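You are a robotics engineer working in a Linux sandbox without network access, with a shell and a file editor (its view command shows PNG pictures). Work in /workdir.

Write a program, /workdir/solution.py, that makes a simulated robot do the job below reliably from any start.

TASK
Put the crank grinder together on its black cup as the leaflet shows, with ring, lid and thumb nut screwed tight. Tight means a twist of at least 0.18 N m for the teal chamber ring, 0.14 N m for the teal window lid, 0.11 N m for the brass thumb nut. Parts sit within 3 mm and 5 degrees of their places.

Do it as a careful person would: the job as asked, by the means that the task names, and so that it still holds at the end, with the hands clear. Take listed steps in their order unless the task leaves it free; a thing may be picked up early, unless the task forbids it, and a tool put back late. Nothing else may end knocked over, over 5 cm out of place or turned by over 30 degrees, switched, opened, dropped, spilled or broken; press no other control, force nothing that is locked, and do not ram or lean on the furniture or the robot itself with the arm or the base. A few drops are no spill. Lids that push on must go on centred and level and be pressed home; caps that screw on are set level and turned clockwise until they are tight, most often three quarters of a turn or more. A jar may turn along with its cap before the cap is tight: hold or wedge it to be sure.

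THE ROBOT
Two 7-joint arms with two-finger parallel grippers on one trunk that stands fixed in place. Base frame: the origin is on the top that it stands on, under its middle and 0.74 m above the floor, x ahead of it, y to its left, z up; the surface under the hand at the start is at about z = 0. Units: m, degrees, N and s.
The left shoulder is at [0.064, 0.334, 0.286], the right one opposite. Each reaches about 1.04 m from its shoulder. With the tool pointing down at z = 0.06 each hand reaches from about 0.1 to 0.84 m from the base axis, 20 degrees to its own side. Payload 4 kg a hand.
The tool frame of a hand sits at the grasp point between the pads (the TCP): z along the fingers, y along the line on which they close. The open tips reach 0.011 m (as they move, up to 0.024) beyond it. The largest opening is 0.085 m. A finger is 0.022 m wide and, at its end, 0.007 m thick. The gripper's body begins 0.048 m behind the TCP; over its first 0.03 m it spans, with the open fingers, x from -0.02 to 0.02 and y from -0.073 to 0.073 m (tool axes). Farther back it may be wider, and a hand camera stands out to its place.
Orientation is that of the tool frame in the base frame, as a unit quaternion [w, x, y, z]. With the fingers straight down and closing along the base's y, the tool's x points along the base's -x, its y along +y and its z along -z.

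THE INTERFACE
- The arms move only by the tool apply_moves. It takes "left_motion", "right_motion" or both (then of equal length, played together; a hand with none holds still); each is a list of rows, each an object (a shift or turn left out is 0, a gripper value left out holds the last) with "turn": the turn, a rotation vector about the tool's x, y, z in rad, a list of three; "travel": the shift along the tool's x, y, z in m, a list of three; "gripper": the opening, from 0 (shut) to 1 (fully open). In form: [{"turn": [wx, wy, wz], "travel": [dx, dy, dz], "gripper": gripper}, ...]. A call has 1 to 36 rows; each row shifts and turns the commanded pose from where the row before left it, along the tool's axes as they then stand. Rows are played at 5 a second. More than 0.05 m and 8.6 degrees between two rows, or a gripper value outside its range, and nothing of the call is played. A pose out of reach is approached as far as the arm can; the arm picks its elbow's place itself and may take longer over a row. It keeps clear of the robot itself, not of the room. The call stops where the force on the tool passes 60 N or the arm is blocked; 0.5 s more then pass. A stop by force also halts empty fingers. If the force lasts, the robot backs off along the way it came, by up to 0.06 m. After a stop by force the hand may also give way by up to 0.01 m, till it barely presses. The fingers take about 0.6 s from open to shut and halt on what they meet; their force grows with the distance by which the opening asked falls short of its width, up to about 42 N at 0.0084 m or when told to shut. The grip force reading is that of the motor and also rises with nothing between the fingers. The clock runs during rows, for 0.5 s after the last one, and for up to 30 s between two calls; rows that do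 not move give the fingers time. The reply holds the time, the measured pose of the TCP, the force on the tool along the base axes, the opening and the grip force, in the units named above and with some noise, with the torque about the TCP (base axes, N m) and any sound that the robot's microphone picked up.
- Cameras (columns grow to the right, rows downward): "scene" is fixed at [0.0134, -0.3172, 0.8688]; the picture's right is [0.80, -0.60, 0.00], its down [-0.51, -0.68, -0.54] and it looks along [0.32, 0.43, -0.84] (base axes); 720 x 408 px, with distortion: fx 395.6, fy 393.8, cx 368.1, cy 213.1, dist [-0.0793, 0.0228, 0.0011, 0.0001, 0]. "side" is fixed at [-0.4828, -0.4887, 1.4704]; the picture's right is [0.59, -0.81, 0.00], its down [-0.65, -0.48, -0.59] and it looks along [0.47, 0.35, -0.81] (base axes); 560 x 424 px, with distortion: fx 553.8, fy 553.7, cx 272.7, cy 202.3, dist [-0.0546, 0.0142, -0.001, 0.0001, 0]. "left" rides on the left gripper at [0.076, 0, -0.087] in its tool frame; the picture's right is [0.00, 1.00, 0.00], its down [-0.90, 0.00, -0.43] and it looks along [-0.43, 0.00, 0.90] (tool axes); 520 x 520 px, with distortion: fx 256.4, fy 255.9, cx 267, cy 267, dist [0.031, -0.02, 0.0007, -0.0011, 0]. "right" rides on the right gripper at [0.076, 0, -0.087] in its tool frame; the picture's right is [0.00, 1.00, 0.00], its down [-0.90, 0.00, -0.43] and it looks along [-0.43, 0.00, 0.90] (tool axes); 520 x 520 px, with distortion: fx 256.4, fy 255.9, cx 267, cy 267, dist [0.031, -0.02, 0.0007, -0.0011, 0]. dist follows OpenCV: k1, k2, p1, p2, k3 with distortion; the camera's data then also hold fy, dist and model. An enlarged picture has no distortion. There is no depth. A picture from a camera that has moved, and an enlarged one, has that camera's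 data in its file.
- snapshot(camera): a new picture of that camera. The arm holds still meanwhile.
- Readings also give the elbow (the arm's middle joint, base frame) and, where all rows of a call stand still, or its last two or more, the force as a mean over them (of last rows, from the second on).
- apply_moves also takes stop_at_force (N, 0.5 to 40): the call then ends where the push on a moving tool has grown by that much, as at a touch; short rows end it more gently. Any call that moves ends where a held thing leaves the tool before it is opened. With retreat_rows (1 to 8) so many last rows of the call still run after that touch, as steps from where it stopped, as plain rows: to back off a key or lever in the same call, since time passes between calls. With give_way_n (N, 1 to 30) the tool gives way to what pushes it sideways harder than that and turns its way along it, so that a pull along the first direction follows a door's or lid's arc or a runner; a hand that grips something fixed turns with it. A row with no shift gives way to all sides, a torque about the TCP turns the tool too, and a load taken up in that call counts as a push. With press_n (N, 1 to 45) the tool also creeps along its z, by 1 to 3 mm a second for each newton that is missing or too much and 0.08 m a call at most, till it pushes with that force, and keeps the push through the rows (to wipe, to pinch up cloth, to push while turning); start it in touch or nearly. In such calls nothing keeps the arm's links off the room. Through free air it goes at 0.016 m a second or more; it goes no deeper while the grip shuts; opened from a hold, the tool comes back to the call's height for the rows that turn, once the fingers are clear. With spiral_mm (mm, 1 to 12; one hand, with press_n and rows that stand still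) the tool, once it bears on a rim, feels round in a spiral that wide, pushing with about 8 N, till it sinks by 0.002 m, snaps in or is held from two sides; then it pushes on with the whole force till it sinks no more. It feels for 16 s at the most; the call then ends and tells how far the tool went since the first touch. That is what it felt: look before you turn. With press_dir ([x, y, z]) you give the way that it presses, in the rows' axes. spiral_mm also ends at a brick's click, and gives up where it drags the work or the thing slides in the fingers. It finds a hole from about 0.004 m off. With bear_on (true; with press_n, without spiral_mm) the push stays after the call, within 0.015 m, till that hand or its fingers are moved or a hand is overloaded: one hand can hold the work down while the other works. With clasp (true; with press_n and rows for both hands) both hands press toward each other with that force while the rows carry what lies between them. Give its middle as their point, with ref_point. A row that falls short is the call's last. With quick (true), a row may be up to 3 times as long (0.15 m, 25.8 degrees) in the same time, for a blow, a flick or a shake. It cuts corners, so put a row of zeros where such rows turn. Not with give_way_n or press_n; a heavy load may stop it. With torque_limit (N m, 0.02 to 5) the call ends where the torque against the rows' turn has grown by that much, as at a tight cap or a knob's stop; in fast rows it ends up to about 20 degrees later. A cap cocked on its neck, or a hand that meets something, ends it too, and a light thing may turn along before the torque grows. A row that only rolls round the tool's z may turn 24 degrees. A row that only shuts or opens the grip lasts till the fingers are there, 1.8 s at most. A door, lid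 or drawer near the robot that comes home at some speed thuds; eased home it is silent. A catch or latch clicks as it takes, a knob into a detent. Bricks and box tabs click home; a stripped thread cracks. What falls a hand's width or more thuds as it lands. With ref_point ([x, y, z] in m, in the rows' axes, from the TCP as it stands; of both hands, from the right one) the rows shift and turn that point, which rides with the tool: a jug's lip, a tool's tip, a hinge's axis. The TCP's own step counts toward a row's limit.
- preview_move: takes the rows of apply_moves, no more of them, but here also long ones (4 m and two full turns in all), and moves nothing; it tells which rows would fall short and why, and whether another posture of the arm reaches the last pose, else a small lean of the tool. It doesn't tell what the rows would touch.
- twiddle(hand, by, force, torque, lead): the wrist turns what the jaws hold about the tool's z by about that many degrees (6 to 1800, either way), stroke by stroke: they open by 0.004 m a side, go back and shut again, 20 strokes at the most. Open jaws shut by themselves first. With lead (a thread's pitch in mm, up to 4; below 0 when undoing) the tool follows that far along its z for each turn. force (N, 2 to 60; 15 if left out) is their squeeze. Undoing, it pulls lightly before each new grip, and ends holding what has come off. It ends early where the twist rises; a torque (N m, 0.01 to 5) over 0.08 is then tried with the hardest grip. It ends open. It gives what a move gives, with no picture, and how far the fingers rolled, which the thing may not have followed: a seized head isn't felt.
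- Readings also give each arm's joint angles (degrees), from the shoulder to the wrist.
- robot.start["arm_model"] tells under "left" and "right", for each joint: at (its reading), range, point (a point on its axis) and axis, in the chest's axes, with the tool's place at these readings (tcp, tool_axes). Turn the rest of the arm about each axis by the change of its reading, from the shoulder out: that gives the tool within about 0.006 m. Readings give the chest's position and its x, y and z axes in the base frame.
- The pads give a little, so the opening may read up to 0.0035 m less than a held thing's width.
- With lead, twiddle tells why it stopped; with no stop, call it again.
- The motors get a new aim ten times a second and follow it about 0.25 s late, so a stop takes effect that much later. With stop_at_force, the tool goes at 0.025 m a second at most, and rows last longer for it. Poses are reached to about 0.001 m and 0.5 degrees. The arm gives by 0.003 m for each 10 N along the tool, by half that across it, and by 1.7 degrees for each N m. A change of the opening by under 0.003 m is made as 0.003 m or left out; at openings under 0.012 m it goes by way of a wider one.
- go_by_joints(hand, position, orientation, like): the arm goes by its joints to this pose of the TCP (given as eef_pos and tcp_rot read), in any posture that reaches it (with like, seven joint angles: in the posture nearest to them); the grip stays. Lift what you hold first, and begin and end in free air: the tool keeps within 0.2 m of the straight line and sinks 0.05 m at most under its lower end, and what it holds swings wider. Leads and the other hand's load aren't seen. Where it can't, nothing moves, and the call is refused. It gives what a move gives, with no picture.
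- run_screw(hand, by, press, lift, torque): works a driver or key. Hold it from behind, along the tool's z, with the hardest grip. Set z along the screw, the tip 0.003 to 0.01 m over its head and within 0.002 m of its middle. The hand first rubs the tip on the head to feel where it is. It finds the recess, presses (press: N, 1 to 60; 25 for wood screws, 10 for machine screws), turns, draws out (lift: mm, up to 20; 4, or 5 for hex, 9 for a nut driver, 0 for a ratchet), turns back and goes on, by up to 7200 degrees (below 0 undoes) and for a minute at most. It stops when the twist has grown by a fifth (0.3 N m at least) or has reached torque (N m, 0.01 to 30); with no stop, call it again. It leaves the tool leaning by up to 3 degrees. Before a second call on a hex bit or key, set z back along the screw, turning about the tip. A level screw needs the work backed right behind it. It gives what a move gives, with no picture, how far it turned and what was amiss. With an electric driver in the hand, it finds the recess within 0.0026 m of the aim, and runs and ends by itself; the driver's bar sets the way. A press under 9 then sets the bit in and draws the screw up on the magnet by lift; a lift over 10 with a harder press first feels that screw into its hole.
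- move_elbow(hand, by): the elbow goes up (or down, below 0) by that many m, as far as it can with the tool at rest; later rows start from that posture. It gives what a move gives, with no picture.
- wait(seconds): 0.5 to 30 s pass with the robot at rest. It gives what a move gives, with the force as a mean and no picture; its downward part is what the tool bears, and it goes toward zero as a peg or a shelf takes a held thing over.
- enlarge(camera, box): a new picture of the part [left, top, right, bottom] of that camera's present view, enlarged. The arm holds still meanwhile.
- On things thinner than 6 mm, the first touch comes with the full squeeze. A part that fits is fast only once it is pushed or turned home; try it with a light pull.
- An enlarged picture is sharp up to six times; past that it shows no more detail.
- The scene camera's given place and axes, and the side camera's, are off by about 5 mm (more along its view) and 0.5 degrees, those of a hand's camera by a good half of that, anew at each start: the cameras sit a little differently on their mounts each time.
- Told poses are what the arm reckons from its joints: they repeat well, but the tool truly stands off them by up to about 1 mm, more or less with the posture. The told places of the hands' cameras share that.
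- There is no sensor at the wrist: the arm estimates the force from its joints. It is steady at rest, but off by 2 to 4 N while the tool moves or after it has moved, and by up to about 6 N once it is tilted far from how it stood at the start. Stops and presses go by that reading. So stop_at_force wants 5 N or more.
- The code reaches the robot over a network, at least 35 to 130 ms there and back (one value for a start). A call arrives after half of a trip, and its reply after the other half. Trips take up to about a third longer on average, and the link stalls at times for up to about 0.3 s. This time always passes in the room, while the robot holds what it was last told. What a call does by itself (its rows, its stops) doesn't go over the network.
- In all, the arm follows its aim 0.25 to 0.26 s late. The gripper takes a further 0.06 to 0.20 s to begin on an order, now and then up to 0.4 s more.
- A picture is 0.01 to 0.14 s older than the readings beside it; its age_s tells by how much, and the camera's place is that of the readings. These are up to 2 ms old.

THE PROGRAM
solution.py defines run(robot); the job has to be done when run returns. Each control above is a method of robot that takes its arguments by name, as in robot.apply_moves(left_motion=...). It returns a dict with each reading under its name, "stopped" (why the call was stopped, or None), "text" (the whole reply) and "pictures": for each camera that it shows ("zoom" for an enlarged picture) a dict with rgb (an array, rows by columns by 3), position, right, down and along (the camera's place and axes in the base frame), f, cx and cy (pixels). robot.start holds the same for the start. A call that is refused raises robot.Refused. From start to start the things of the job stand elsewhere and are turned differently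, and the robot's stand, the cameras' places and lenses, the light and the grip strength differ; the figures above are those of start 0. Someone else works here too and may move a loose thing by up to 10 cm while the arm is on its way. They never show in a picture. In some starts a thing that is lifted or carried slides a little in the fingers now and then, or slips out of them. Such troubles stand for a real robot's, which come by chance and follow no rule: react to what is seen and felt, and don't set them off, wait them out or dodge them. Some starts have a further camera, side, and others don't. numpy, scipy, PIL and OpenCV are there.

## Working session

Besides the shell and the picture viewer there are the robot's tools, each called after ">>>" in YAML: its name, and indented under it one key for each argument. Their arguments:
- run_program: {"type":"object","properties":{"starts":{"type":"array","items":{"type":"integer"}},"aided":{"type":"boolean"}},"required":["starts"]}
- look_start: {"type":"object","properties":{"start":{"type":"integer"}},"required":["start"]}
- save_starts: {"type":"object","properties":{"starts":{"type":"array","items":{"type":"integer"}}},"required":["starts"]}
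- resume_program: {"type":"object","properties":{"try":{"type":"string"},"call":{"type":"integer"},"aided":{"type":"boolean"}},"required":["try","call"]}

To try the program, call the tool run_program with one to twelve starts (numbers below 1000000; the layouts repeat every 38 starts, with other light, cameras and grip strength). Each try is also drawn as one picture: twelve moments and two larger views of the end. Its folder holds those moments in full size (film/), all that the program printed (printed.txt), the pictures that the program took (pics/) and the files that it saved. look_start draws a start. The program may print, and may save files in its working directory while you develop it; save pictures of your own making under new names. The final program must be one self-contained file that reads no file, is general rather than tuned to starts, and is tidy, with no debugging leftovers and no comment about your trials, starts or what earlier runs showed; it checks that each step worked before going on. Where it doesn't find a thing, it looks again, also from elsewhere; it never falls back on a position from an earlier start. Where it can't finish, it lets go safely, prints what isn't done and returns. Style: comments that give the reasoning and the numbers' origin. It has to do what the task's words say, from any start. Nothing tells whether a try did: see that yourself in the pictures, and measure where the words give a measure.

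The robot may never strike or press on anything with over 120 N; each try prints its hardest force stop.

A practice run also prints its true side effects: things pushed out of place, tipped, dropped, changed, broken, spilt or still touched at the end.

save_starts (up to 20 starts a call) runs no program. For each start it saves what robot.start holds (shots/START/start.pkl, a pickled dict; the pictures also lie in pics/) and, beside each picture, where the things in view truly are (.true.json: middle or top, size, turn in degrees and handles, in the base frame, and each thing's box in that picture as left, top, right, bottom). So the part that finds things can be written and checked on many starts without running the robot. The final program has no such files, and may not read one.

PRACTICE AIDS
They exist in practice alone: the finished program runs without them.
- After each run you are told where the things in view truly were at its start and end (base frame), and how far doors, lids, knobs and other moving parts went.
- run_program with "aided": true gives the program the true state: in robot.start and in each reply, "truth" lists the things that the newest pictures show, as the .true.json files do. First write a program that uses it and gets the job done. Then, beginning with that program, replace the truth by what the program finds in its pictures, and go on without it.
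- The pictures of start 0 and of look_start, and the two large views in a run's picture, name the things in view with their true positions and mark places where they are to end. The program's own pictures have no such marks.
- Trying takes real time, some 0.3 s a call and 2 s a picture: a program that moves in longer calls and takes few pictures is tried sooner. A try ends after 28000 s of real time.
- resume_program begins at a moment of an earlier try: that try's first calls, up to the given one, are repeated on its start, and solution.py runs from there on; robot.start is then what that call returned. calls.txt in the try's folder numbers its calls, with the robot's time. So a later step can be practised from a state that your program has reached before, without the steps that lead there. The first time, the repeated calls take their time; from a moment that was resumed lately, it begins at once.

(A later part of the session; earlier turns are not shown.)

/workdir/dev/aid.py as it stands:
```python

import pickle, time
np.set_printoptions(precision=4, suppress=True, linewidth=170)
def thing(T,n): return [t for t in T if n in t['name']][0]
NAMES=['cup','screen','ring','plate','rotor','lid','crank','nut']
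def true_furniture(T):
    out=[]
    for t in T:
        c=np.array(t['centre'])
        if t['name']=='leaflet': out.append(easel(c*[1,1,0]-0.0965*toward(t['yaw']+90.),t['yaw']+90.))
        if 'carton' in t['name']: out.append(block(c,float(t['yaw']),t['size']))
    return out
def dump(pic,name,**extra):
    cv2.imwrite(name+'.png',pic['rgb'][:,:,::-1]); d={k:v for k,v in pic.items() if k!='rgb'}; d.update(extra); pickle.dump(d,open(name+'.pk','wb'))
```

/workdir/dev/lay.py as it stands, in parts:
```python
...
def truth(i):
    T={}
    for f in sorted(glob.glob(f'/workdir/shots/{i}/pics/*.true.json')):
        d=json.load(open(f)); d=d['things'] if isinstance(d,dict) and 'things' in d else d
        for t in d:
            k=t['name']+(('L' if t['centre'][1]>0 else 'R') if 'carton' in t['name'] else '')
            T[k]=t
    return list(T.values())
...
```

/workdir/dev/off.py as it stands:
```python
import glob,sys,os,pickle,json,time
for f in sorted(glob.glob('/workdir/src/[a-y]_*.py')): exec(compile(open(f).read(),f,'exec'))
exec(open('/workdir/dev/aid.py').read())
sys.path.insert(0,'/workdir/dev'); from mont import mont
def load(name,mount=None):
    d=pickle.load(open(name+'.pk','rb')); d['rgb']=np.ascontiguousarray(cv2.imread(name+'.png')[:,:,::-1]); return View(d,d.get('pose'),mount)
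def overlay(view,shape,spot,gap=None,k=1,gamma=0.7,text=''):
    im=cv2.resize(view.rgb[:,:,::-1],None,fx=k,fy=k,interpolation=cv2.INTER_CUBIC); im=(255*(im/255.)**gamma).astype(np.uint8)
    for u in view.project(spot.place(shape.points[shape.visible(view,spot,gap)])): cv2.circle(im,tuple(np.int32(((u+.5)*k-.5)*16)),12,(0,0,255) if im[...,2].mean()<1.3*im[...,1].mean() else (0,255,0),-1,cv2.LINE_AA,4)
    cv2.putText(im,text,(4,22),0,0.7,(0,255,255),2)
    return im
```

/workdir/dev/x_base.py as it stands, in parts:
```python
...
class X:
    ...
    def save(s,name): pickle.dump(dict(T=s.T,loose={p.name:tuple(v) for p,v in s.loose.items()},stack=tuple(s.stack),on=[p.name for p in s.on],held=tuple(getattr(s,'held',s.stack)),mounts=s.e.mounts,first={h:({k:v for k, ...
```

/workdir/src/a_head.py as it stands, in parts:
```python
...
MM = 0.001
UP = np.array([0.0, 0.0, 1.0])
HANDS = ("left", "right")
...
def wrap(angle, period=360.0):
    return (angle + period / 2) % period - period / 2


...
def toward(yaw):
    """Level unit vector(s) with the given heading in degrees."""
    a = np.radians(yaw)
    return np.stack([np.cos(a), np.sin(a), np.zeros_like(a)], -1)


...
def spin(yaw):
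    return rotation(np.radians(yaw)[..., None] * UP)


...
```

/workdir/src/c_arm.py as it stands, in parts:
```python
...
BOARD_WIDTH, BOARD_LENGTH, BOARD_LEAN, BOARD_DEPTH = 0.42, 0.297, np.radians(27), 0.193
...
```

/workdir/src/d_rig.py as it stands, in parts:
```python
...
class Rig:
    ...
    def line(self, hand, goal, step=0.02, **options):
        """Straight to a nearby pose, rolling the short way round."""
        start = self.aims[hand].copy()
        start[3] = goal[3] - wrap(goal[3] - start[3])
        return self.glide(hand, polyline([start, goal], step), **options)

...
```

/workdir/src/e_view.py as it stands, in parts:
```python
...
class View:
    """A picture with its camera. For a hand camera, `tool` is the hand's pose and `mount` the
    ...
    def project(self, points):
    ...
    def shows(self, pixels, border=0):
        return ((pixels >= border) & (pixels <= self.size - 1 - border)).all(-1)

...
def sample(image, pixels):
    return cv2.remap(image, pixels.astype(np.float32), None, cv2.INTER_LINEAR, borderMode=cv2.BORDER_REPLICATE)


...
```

View /tmp/m.png

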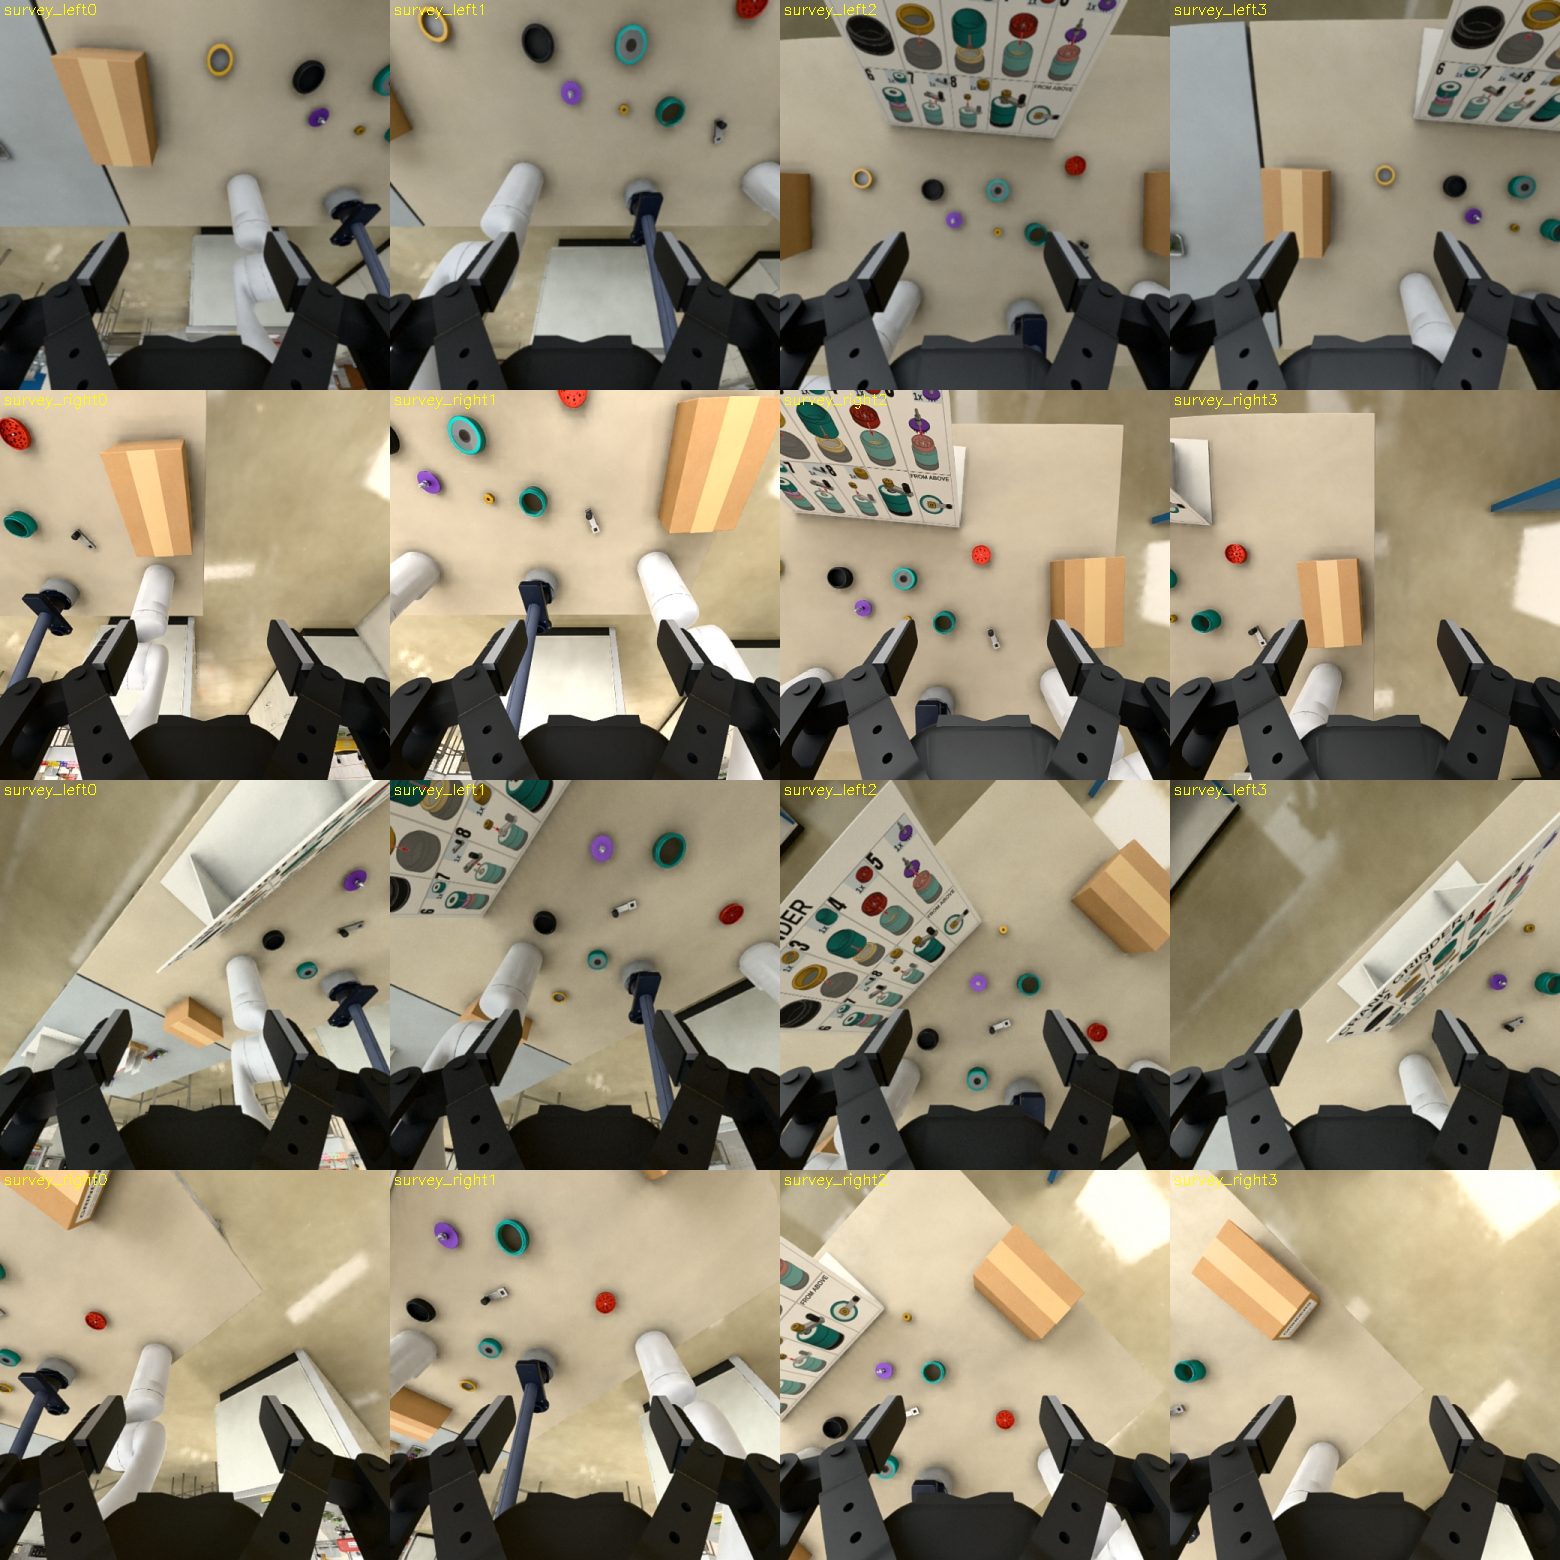

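```bash
cd /workdir && cat > dev/t_leaf.py <<'E'
exec(open('/workdir/dev/off.py').read())
ims=[]
for n in (38,39,40,45,51,54,59,61,65,66,67,75):
    best=None
    T=pickle.load(open(f'/workdir/shots/{n%38}/start.pkl','rb'))
    import lay
    t=thing(lay.truth(n%38),'leaflet')
    d=f'/workdir/runs/029_start{n}'
    tt=[x for h in HANDS for i in range(4) if os.path.exists(f'{d}/survey_{h}{i}.pk') for x in pickle.load(open(f'{d}/survey_{h}{i}.pk','rb'))['truth'] if x['name']=='leaflet'][0]
    print(n,t['centre'],t['yaw'],tt['centre'],tt['yaw'])
    yaw=tt['yaw']+90.; foot=np.array(tt['centre'])*[1,1,0]-0.0965*toward(yaw)
    u,v=np.meshgrid(np.arange(0.23,-0.23,-0.001),np.arange(0.32,-0.02,-0.001))
    P=foot+u[...,None]*toward(yaw+90)+v[...,None]*(np.sin(BOARD_LEAN)*toward(yaw)+np.cos(BOARD_LEAN)*UP)
    for h in HANDS:
        for i in range(4):
            if not os.path.exists(f'{d}/survey_{h}{i}.pk'): continue
            V=load(f'{d}/survey_{h}{i}'); px=V.project(P); ok=V.shows(px)&(px[...,1]<305)
            s=ok.mean()*(((V.origin-foot)@toward(yaw))<0)
            if best is None or s>best[0]: best=(s,sample(V.rgb,px)*ok[...,None])
    ims.append(np.ascontiguousarray(best[1][:,:,::-1]))
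cv2.imwrite('/tmp/m.png',np.vstack([np.hstack(ims[i:i+3]) for i in range(0,12,3)]))
E
python3 dev/t_leaf.py; ls runs/029_start38/pics | head
```

```text
38 [0.596, 0.135, 0.133] -95.0 [0.596, 0.135, 0.133] -95.0
39 [0.653, 0.077, 0.133] -92.0 [0.653, 0.077, 0.133] -92.0
40 [0.556, 0.042, 0.133] -93.0 [0.556, 0.042, 0.133] -93.0
000_left.json
000_left.png
000_right.json
000_right.png
000_scene.json
000_scene.png
000_side.json
000_side.png
012_left.json
012_left.pngTraceback (most recent call last):
  File "/workdir/dev/t_leaf.py", line 9, in <module>
    tt=[x for h in HANDS for i in range(4) if os.path.exists(f'{d}/survey_{h}{i}.pk') for x in pickle.load(open(f'{d}/survey_{h}{i}.pk','rb'))['truth'] if x['name']=='leaflet'][0]
       ~~~~~~~~~~~~~~~~~~~~~~~~~~~~~~~~~~~~~~~~~~~~~~~~~~~~~~~~~~~~~~~~~~~~~~~~~~~~~~~~~~~~~~~~~~~~~~~~~~~~~~~~~~~~~~~~~~~~~~~~~~~~~~~~~~~~~~~~~~~~~~~~~~~~~~~~~~~~~~~~~~~~~~~~~^^^
IndexError: list index out of range
```

View /tmp/m.png

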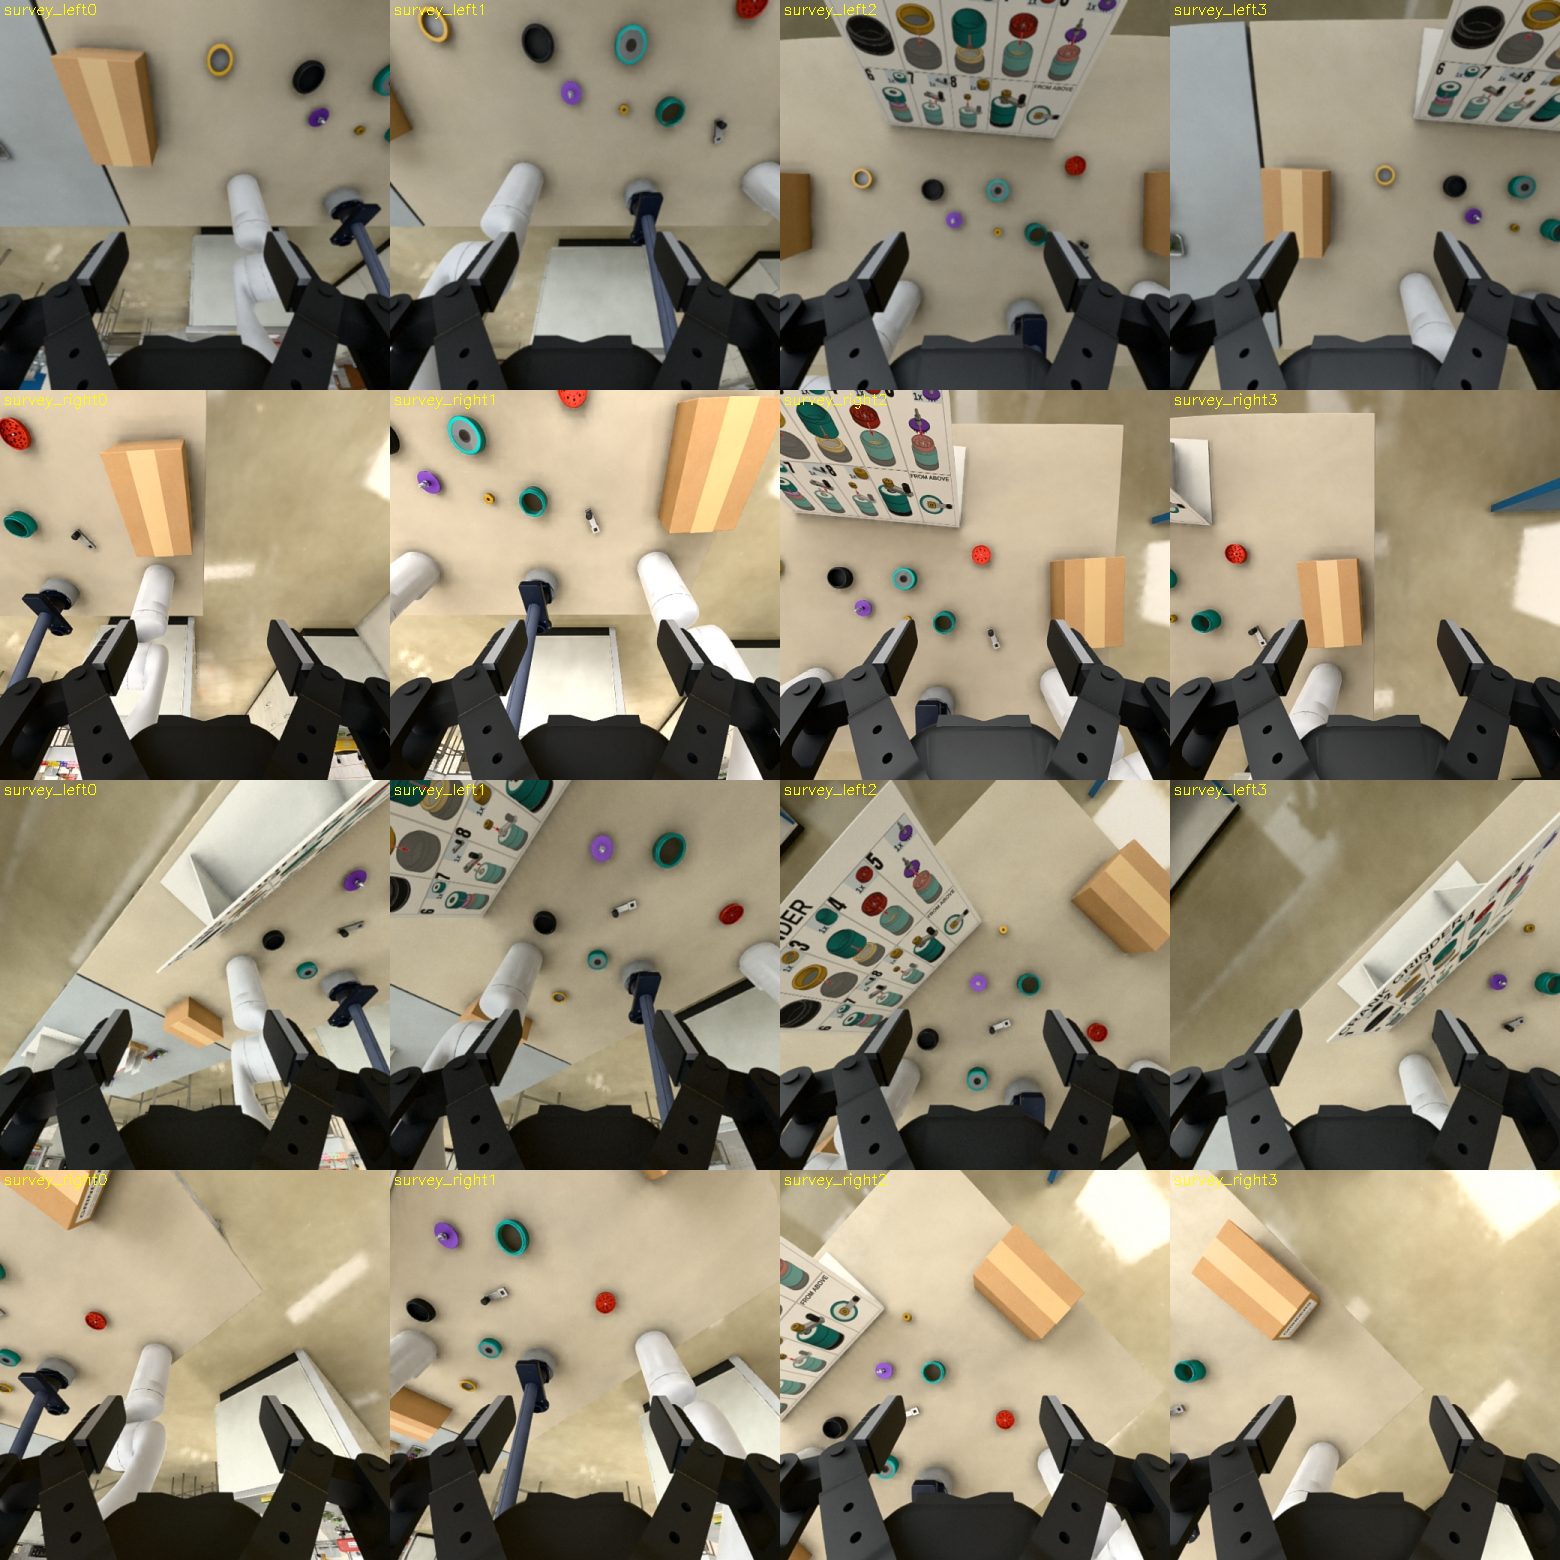

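```bash
cd /workdir && cat > dev/t_leaf.py <<'E'
exec(open('/workdir/dev/off.py').read())
import lay
ims=[]
for n in (38,39,40,45,51,54,59,61,65,66,67,75):
    best=None
    tt=thing(lay.truth(n%38),'leaflet')
    d=f'/workdir/runs/029_start{n}'
    yaw=tt['yaw']+90.; foot=np.array(tt['centre'])*[1,1,0]-0.0965*toward(yaw)
    u,v=np.meshgrid(np.arange(0.23,-0.23,-0.001),np.arange(0.32,-0.02,-0.001))
    P=foot+u[...,None]*toward(yaw+90)+v[...,None]*(np.sin(BOARD_LEAN)*toward(yaw)+np.cos(BOARD_LEAN)*UP)
    f=f'{d}/pics/000_scene'; p=json.load(open(f+'.json')); p['rgb']=np.ascontiguousarray(cv2.imread(f+'.png')[:,:,::-1]); Vs=[View(p)]
    Vs+=[load(f'{d}/survey_{h}{i}') for h in HANDS for i in range(4) if os.path.exists(f'{d}/survey_{h}{i}.pk')]
    for V in Vs[1:]:
        px=V.project(P); ok=V.shows(px)&(px[...,1]<305)
        s=ok.mean()*(((V.origin-foot)@toward(yaw))<0)
        if best is None or s>best[0]: best=(s,sample(V.rgb,px)*ok[...,None])
    ims.append(np.ascontiguousarray(best[1][:,:,::-1]))
cv2.imwrite('/tmp/m.png',np.vstack([np.hstack(ims[i:i+3]) for i in range(0,12,3)]))
E
python3 dev/t_leaf.py && echo ok
```

```text
ok
```

View /tmp/m.png

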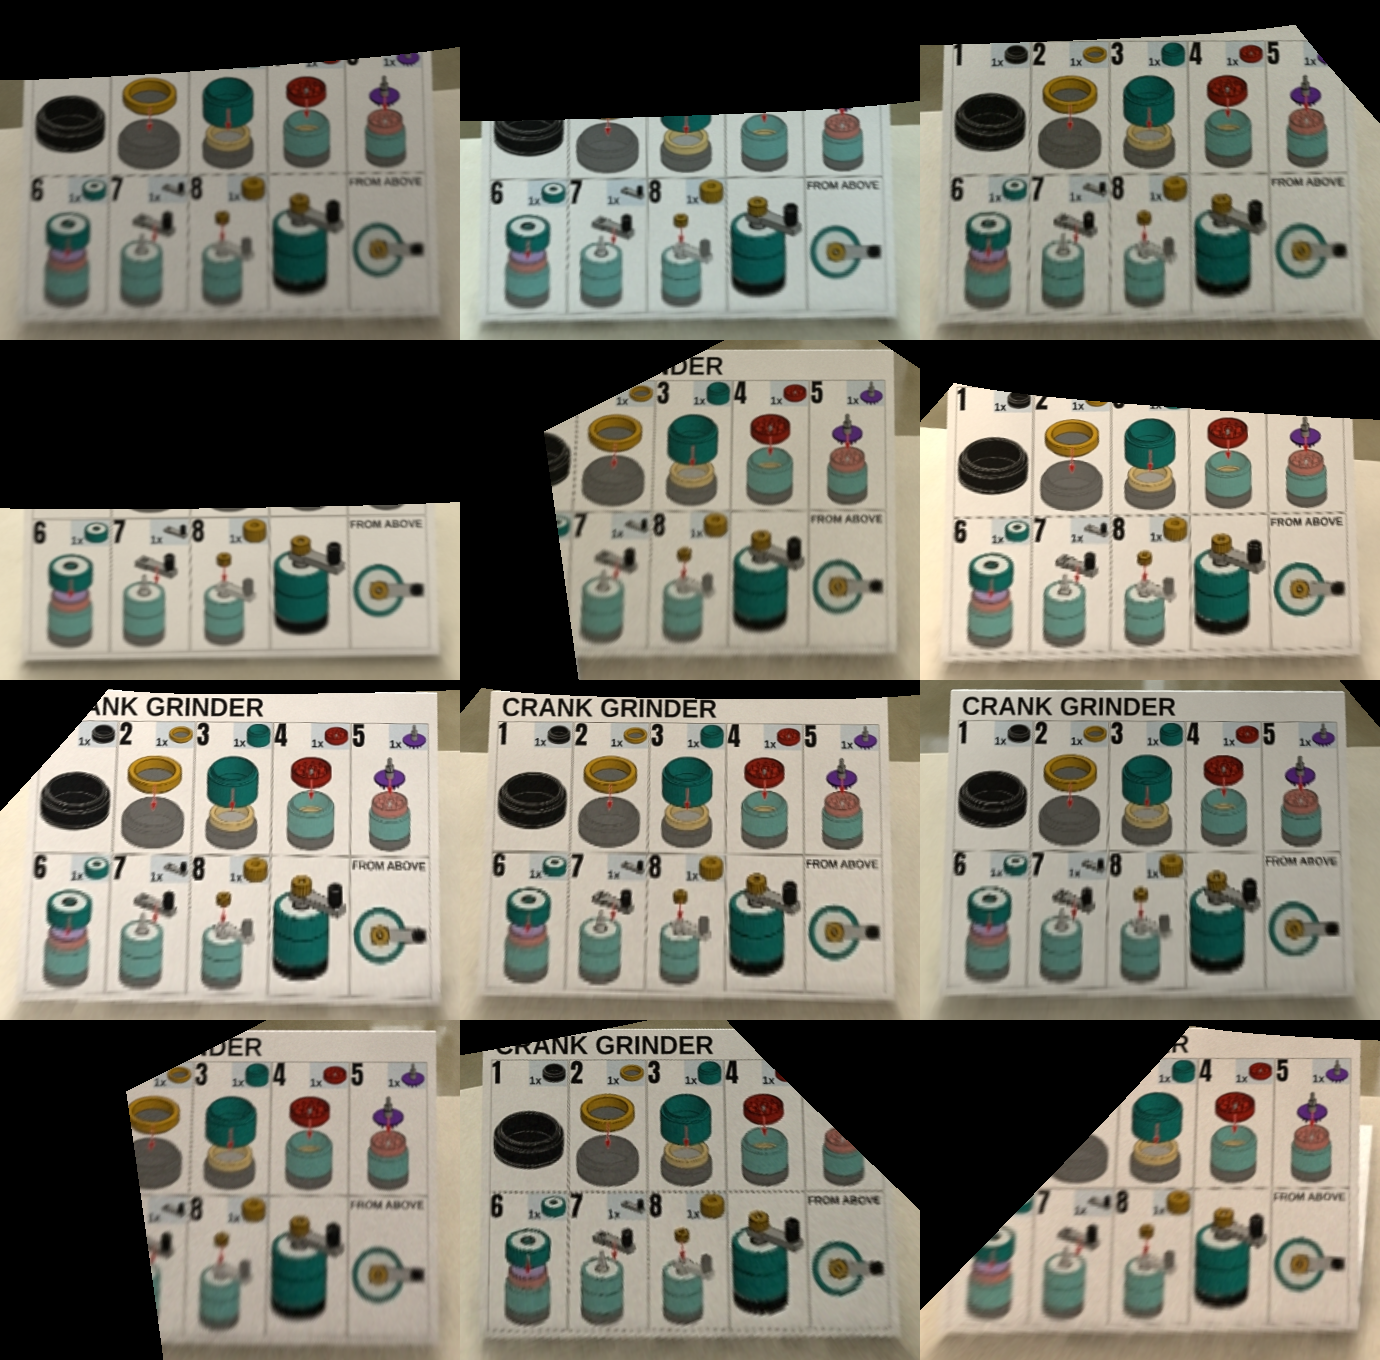

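```bash
cd /workdir && cat > dev/sv.py <<'E'
exec(open('/workdir/dev/off.py').read())
import lay
STARTS=(38,39,40,45,51,54,59,61,65,66,67,75)
def scene(f):
    p=json.load(open(f+'.json')); p['rgb']=np.ascontiguousarray(cv2.imread(f+'.png')[:,:,::-1]); return View(p)
def views(n):
    d=f'/workdir/runs/029_start{n}'
    return [scene(f'{d}/pics/000_scene')]+[load(f'{d}/survey_{h}{i}') for h in HANDS for i in range(4) if os.path.exists(f'{d}/survey_{h}{i}.pk')]
E
cat > dev/t_col.py <<'E'
exec(open('/workdir/dev/sv.py').read())
S={}
for n in STARTS:
    T=lay.truth(n%38)
    for V in views(n):
        hsv=cv2.cvtColor(V.rgb.astype(np.float32)/255,cv2.COLOR_RGB2HSV)
        def at(P):
            px=V.project(P); ok=V.shows(px,2)&((px[...,1]<300)|(V.tool is None))
            return sample(hsv,np.round(px)[None])[0][ok]
        g=np.stack(np.meshgrid(np.arange(.1,.45,.02),np.arange(-.35,.35,.02),[0]),-1).reshape(-1,3); tb=at(g)
        if len(tb)<30: continue
        tb=np.median(tb,0); S.setdefault('table',[]).append(np.r_[tb,1])
        ring=lambda r,z:r*toward(np.arange(0,360,15.))*MM+z*MM*UP
        for nm,P in dict(cup=ring(24,20),screen=ring(21.5,12),ring=ring(25,30),plate=ring(18,15),rotor=ring(14,10.5),lid=ring(25,22),nut=ring(6,11),lidwin=ring(16,22)).items():
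            t=thing(T,nm.replace('win','')); v=at(np.array(t['centre'])*[1,1,0]+P)
            if len(v)==len(P): v[:,0]=wrap(v[:,0]-180*(nm in('ring','lid','rotor')))+180*(nm in('ring','lid','rotor')); m=np.median(v,0); S.setdefault(nm,[]).append(np.r_[m,m[2]/tb[2]])
        t=thing(T,'crank'); c=np.array(t['centre'])*[1,1,0]
        for nm,P in dict(knob=c+0.0215*toward(t['yaw'])+ring(3,24),bar=c-0.005*toward(t['yaw'])+ring(3,7)).items():
            v=at(P)
            if len(v)==len(P): m=np.median(v,0); S.setdefault(nm,[]).append(np.r_[m,m[2]/tb[2]])
        for t in T:
            if 'carton' in t['name']:
                c=np.array(t['centre'])*[1,1,0]+0.09*UP; R=spin(float(t['yaw']))
                for nm,x in (('carton',0.045),('tape',0.0)):
                    v=at(c+np.array([[x*s,y,0] for s in(-1,1) for y in np.arange(-.08,.08,.01)])@R.T)
                    if len(v)>25: m=np.median(v,0); S.setdefault(nm,[]).append(np.r_[m,m[2]/tb[2]]); S.setdefault(nm+'_rel',[]).append(np.r_[m[0]-tb[0],np.log((1-tb[1])/(1-m[1])),0,0])
print([t for t in T if 'carton' in t['name']])
for k,v in S.items():
    v=np.array(v); print(k,len(v)); 
    for q in (3,15,50,85,97): print('   ',q,np.percentile(v,q,axis=0).round(2),end='')
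    print()
E
python3 dev/t_col.py
```

```text
[{'name': 'stock carton', 'centre': [0.25, -0.42, 0.045], 'size': [0.13, 0.2, 0.09], 'yaw': -87.0, 'tilt': 0, 'foot_top_z': [0.0, 0.09], 'box': [305, 117, 383, 184]}]
table 105
    3 [34.64  0.11  0.57  1.  ]    15 [37.63  0.16  0.61  1.  ]    50 [42.    0.19  0.69  1.  ]    85 [46.86  0.23  0.79  1.  ]    97 [76.57  0.26  0.84  1.  ]
cup 64
    3 [-132.54    0.08    0.05    0.08]    15 [30.62  0.12  0.09  0.13]    50 [41.91  0.17  0.13  0.2 ]    85 [52.75  0.23  0.21  0.32]    97 [96.1   0.28  0.48  0.82]
screen 45
    3 [39.81  0.18  0.48  0.8 ]    15 [41.1   0.27  0.55  0.83]    50 [43.03  0.65  0.69  0.99]    85 [45.01  0.79  0.78  1.24]    97 [51.82  0.84  0.94  1.38]
ring 50
    3 [46.37  0.2   0.33  0.48]    15 [123.66   0.38   0.38   0.56]    50 [170.37   0.69   0.43   0.65]    85 [175.51   0.86   0.57   0.79]    97 [177.21   0.95   0.65   0.91]
plate 54
    3 [2.64 0.27 0.38 0.57]    15 [5.41 0.88 0.42 0.65]    50 [7.03 0.95 0.54 0.82]    85 [8.6  0.98 0.76 1.02]    97 [24.33  1.    0.82  1.09]
rotor 52
    3 [110.11   0.1    0.38   0.6 ]    15 [264.17   0.48   0.45   0.67]    50 [270.42   0.61   0.6    0.88]    85 [273.28   0.71   0.75   1.14]    97 [276.38   0.75   0.9    1.31]
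lid 46
    3 [73.51  0.17  0.35  0.53]    15 [165.52   0.24   0.4    0.65]    50 [174.23   0.54   0.51   0.74]    85 [177.67   0.78   0.59   0.9 ]    97 [179.52   0.88   0.72   0.97]
nut 53
    3 [-138.88    0.24    0.25    0.36]    15 [39.99  0.39  0.48  0.7 ]    50 [42.86  0.69  0.59  0.9 ]    85 [45.79  0.84  0.82  1.16]    97 [47.87  0.89  0.98  1.25]
lidwin 51
    3 [-169.98    0.04    0.33    0.54]    15 [-50.8    0.05   0.38   0.61]    50 [158.03   0.1    0.45   0.67]    85 [173.62   0.17   0.51   0.73]    97 [175.93   0.25   0.58   0.82]
knob 54
    3 [35.75  0.05  0.09  0.14]    15 [40.68  0.07  0.12  0.19]    50 [86.25  0.11  0.18  0.25]    85 [195.11   0.21   0.37   0.6 ]    97 [210.     0.32   0.58   0.9 ]
bar 54
    3 [22.42  0.01  0.4   0.61]    15 [32.29  0.02  0.47  0.75]    50 [53.71  0.05  0.59  0.85]    85 [180.     0.16   0.84   1.14]    97 [215.03   0.24   1.     1.31]
carton 40
    3 [29.49  0.29  0.59  1.  ]    15 [30.91  0.43  0.68  1.04]    50 [32.08  0.46  0.8   1.11]    85 [34.18  0.5   0.87  1.22]    97 [49.15  0.51  0.94  1.33]
carton_rel 40
    3 [-37.69   0.12   0.     0.  ]    15 [-13.34   0.39   0.     0.  ]    50 [-8.88  0.41  0.    0.  ]    85 [-5.6   0.42  0.    0.  ]    97 [6.9  0.45 0.   0.  ]
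tape 43
    3 [32.21  0.13  0.65  0.97]    15 [34.69  0.33  0.8   1.19]    50 [37.31  0.38  0.91  1.3 ]    85 [40.36  0.43  1.    1.4 ]    97 [46.36  0.46  1.    1.53]
tape_rel 43
    3 [-27.72  -0.05   0.     0.  ]    15 [-8.4   0.22  0.    0.  ]    50 [-4.72  0.28  0.    0.  ]    85 [-1.04  0.32  0.    0.  ]    97 [7.08 0.33 0.   0.  ]
```

```bash
cd /workdir && cat > dev/t_leaf2.py <<'E'
exec(open('/workdir/dev/sv.py').read())
u,v=np.meshgrid(np.arange(0.23,-0.23,-0.001),np.arange(0.32,-0.02,-0.001))
data=[]
for n in STARTS:
    tt=thing(lay.truth(n%38),'leaflet'); yaw=tt['yaw']+90.; foot=np.array(tt['centre'])*[1,1,0]-0.0965*toward(yaw)
    for V in views(n):
        if (V.origin-foot)@toward(yaw)<-0.05: data.append((V,foot,yaw,np.log(V.rgb.astype(np.float32)+10)))
print(tt)
def mean(lean,back,k=1):
    S=0;W=0;Q=0
    for V,foot,yaw,im in data:
        P=foot+back*toward(yaw)+u[::k,::k,None]*toward(yaw+90)+v[::k,::k,None]*(np.sin(np.radians(lean))*toward(yaw)+np.cos(np.radians(lean))*UP)
        px=V.project(P); ok=(V.shows(px)&((px[...,1]<300)|(V.tool is None)))[...,None]
        if ok.mean()<.2 or (V.tool is None and k>1): continue
        a=sample(im,px); a=a-np.percentile(a[ok[...,0]],75,axis=0); S=S+a*ok; Q=Q+a*a*ok; W=W+ok
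    m=S/np.maximum(W,1); return m,(Q-W*m*m).sum()/W.sum()
for lean in (27,28.5,30,31.5):
    print(lean,[round(float(mean(lean,b,4)[1]),4) for b in (-.009,-.006,-.003,0,.003,.006)])
m,_=mean(30,-0.003); im=np.clip(np.exp(m)*220,0,255).astype(np.uint8)[:,:,::-1]; im=cv2.resize(im,None,fx=2,fy=2)
for a in np.arange(-.2,.21,.05): cv2.line(im,(int((.23-a)*2000),0),(int((.23-a)*2000),680),(255,0,0),1); cv2.putText(im,f'{a:.2f}',(int((.23-a)*2000),12),0,.4,(0,0,255))
for a in np.arange(0,.31,.05): cv2.line(im,(0,int((.32-a)*2000)),(920,int((.32-a)*2000)),(255,0,0),1); cv2.putText(im,f'{a:.2f}',(0,int((.32-a)*2000)),0,.4,(0,0,255))
cv2.imwrite('/tmp/m.png',im); np.save('/tmp/leaf.npy',m)
E
python3 dev/t_leaf2.py
```

```text
{'name': 'leaflet', 'centre': [0.524, 0.137, 0.133], 'size': [0.42, 0.193, 0.265], 'yaw': -87.0, 'tilt': 0, 'foot_top_z': [0.0, 0.265], 'box': [0, 104, 216, 287]}
27 [0.2882, 0.2626, 0.2305, 0.2012, 0.1813, 0.1772]
28.5 [0.2459, 0.2127, 0.1824, 0.1623, 0.1568, 0.1761]
30 [0.1965, 0.1638, 0.1477, 0.1538, 0.1804, 0.2208]
31.5 [0.1569, 0.1549, 0.1658, 0.1897, 0.2301, 0.2672]
```

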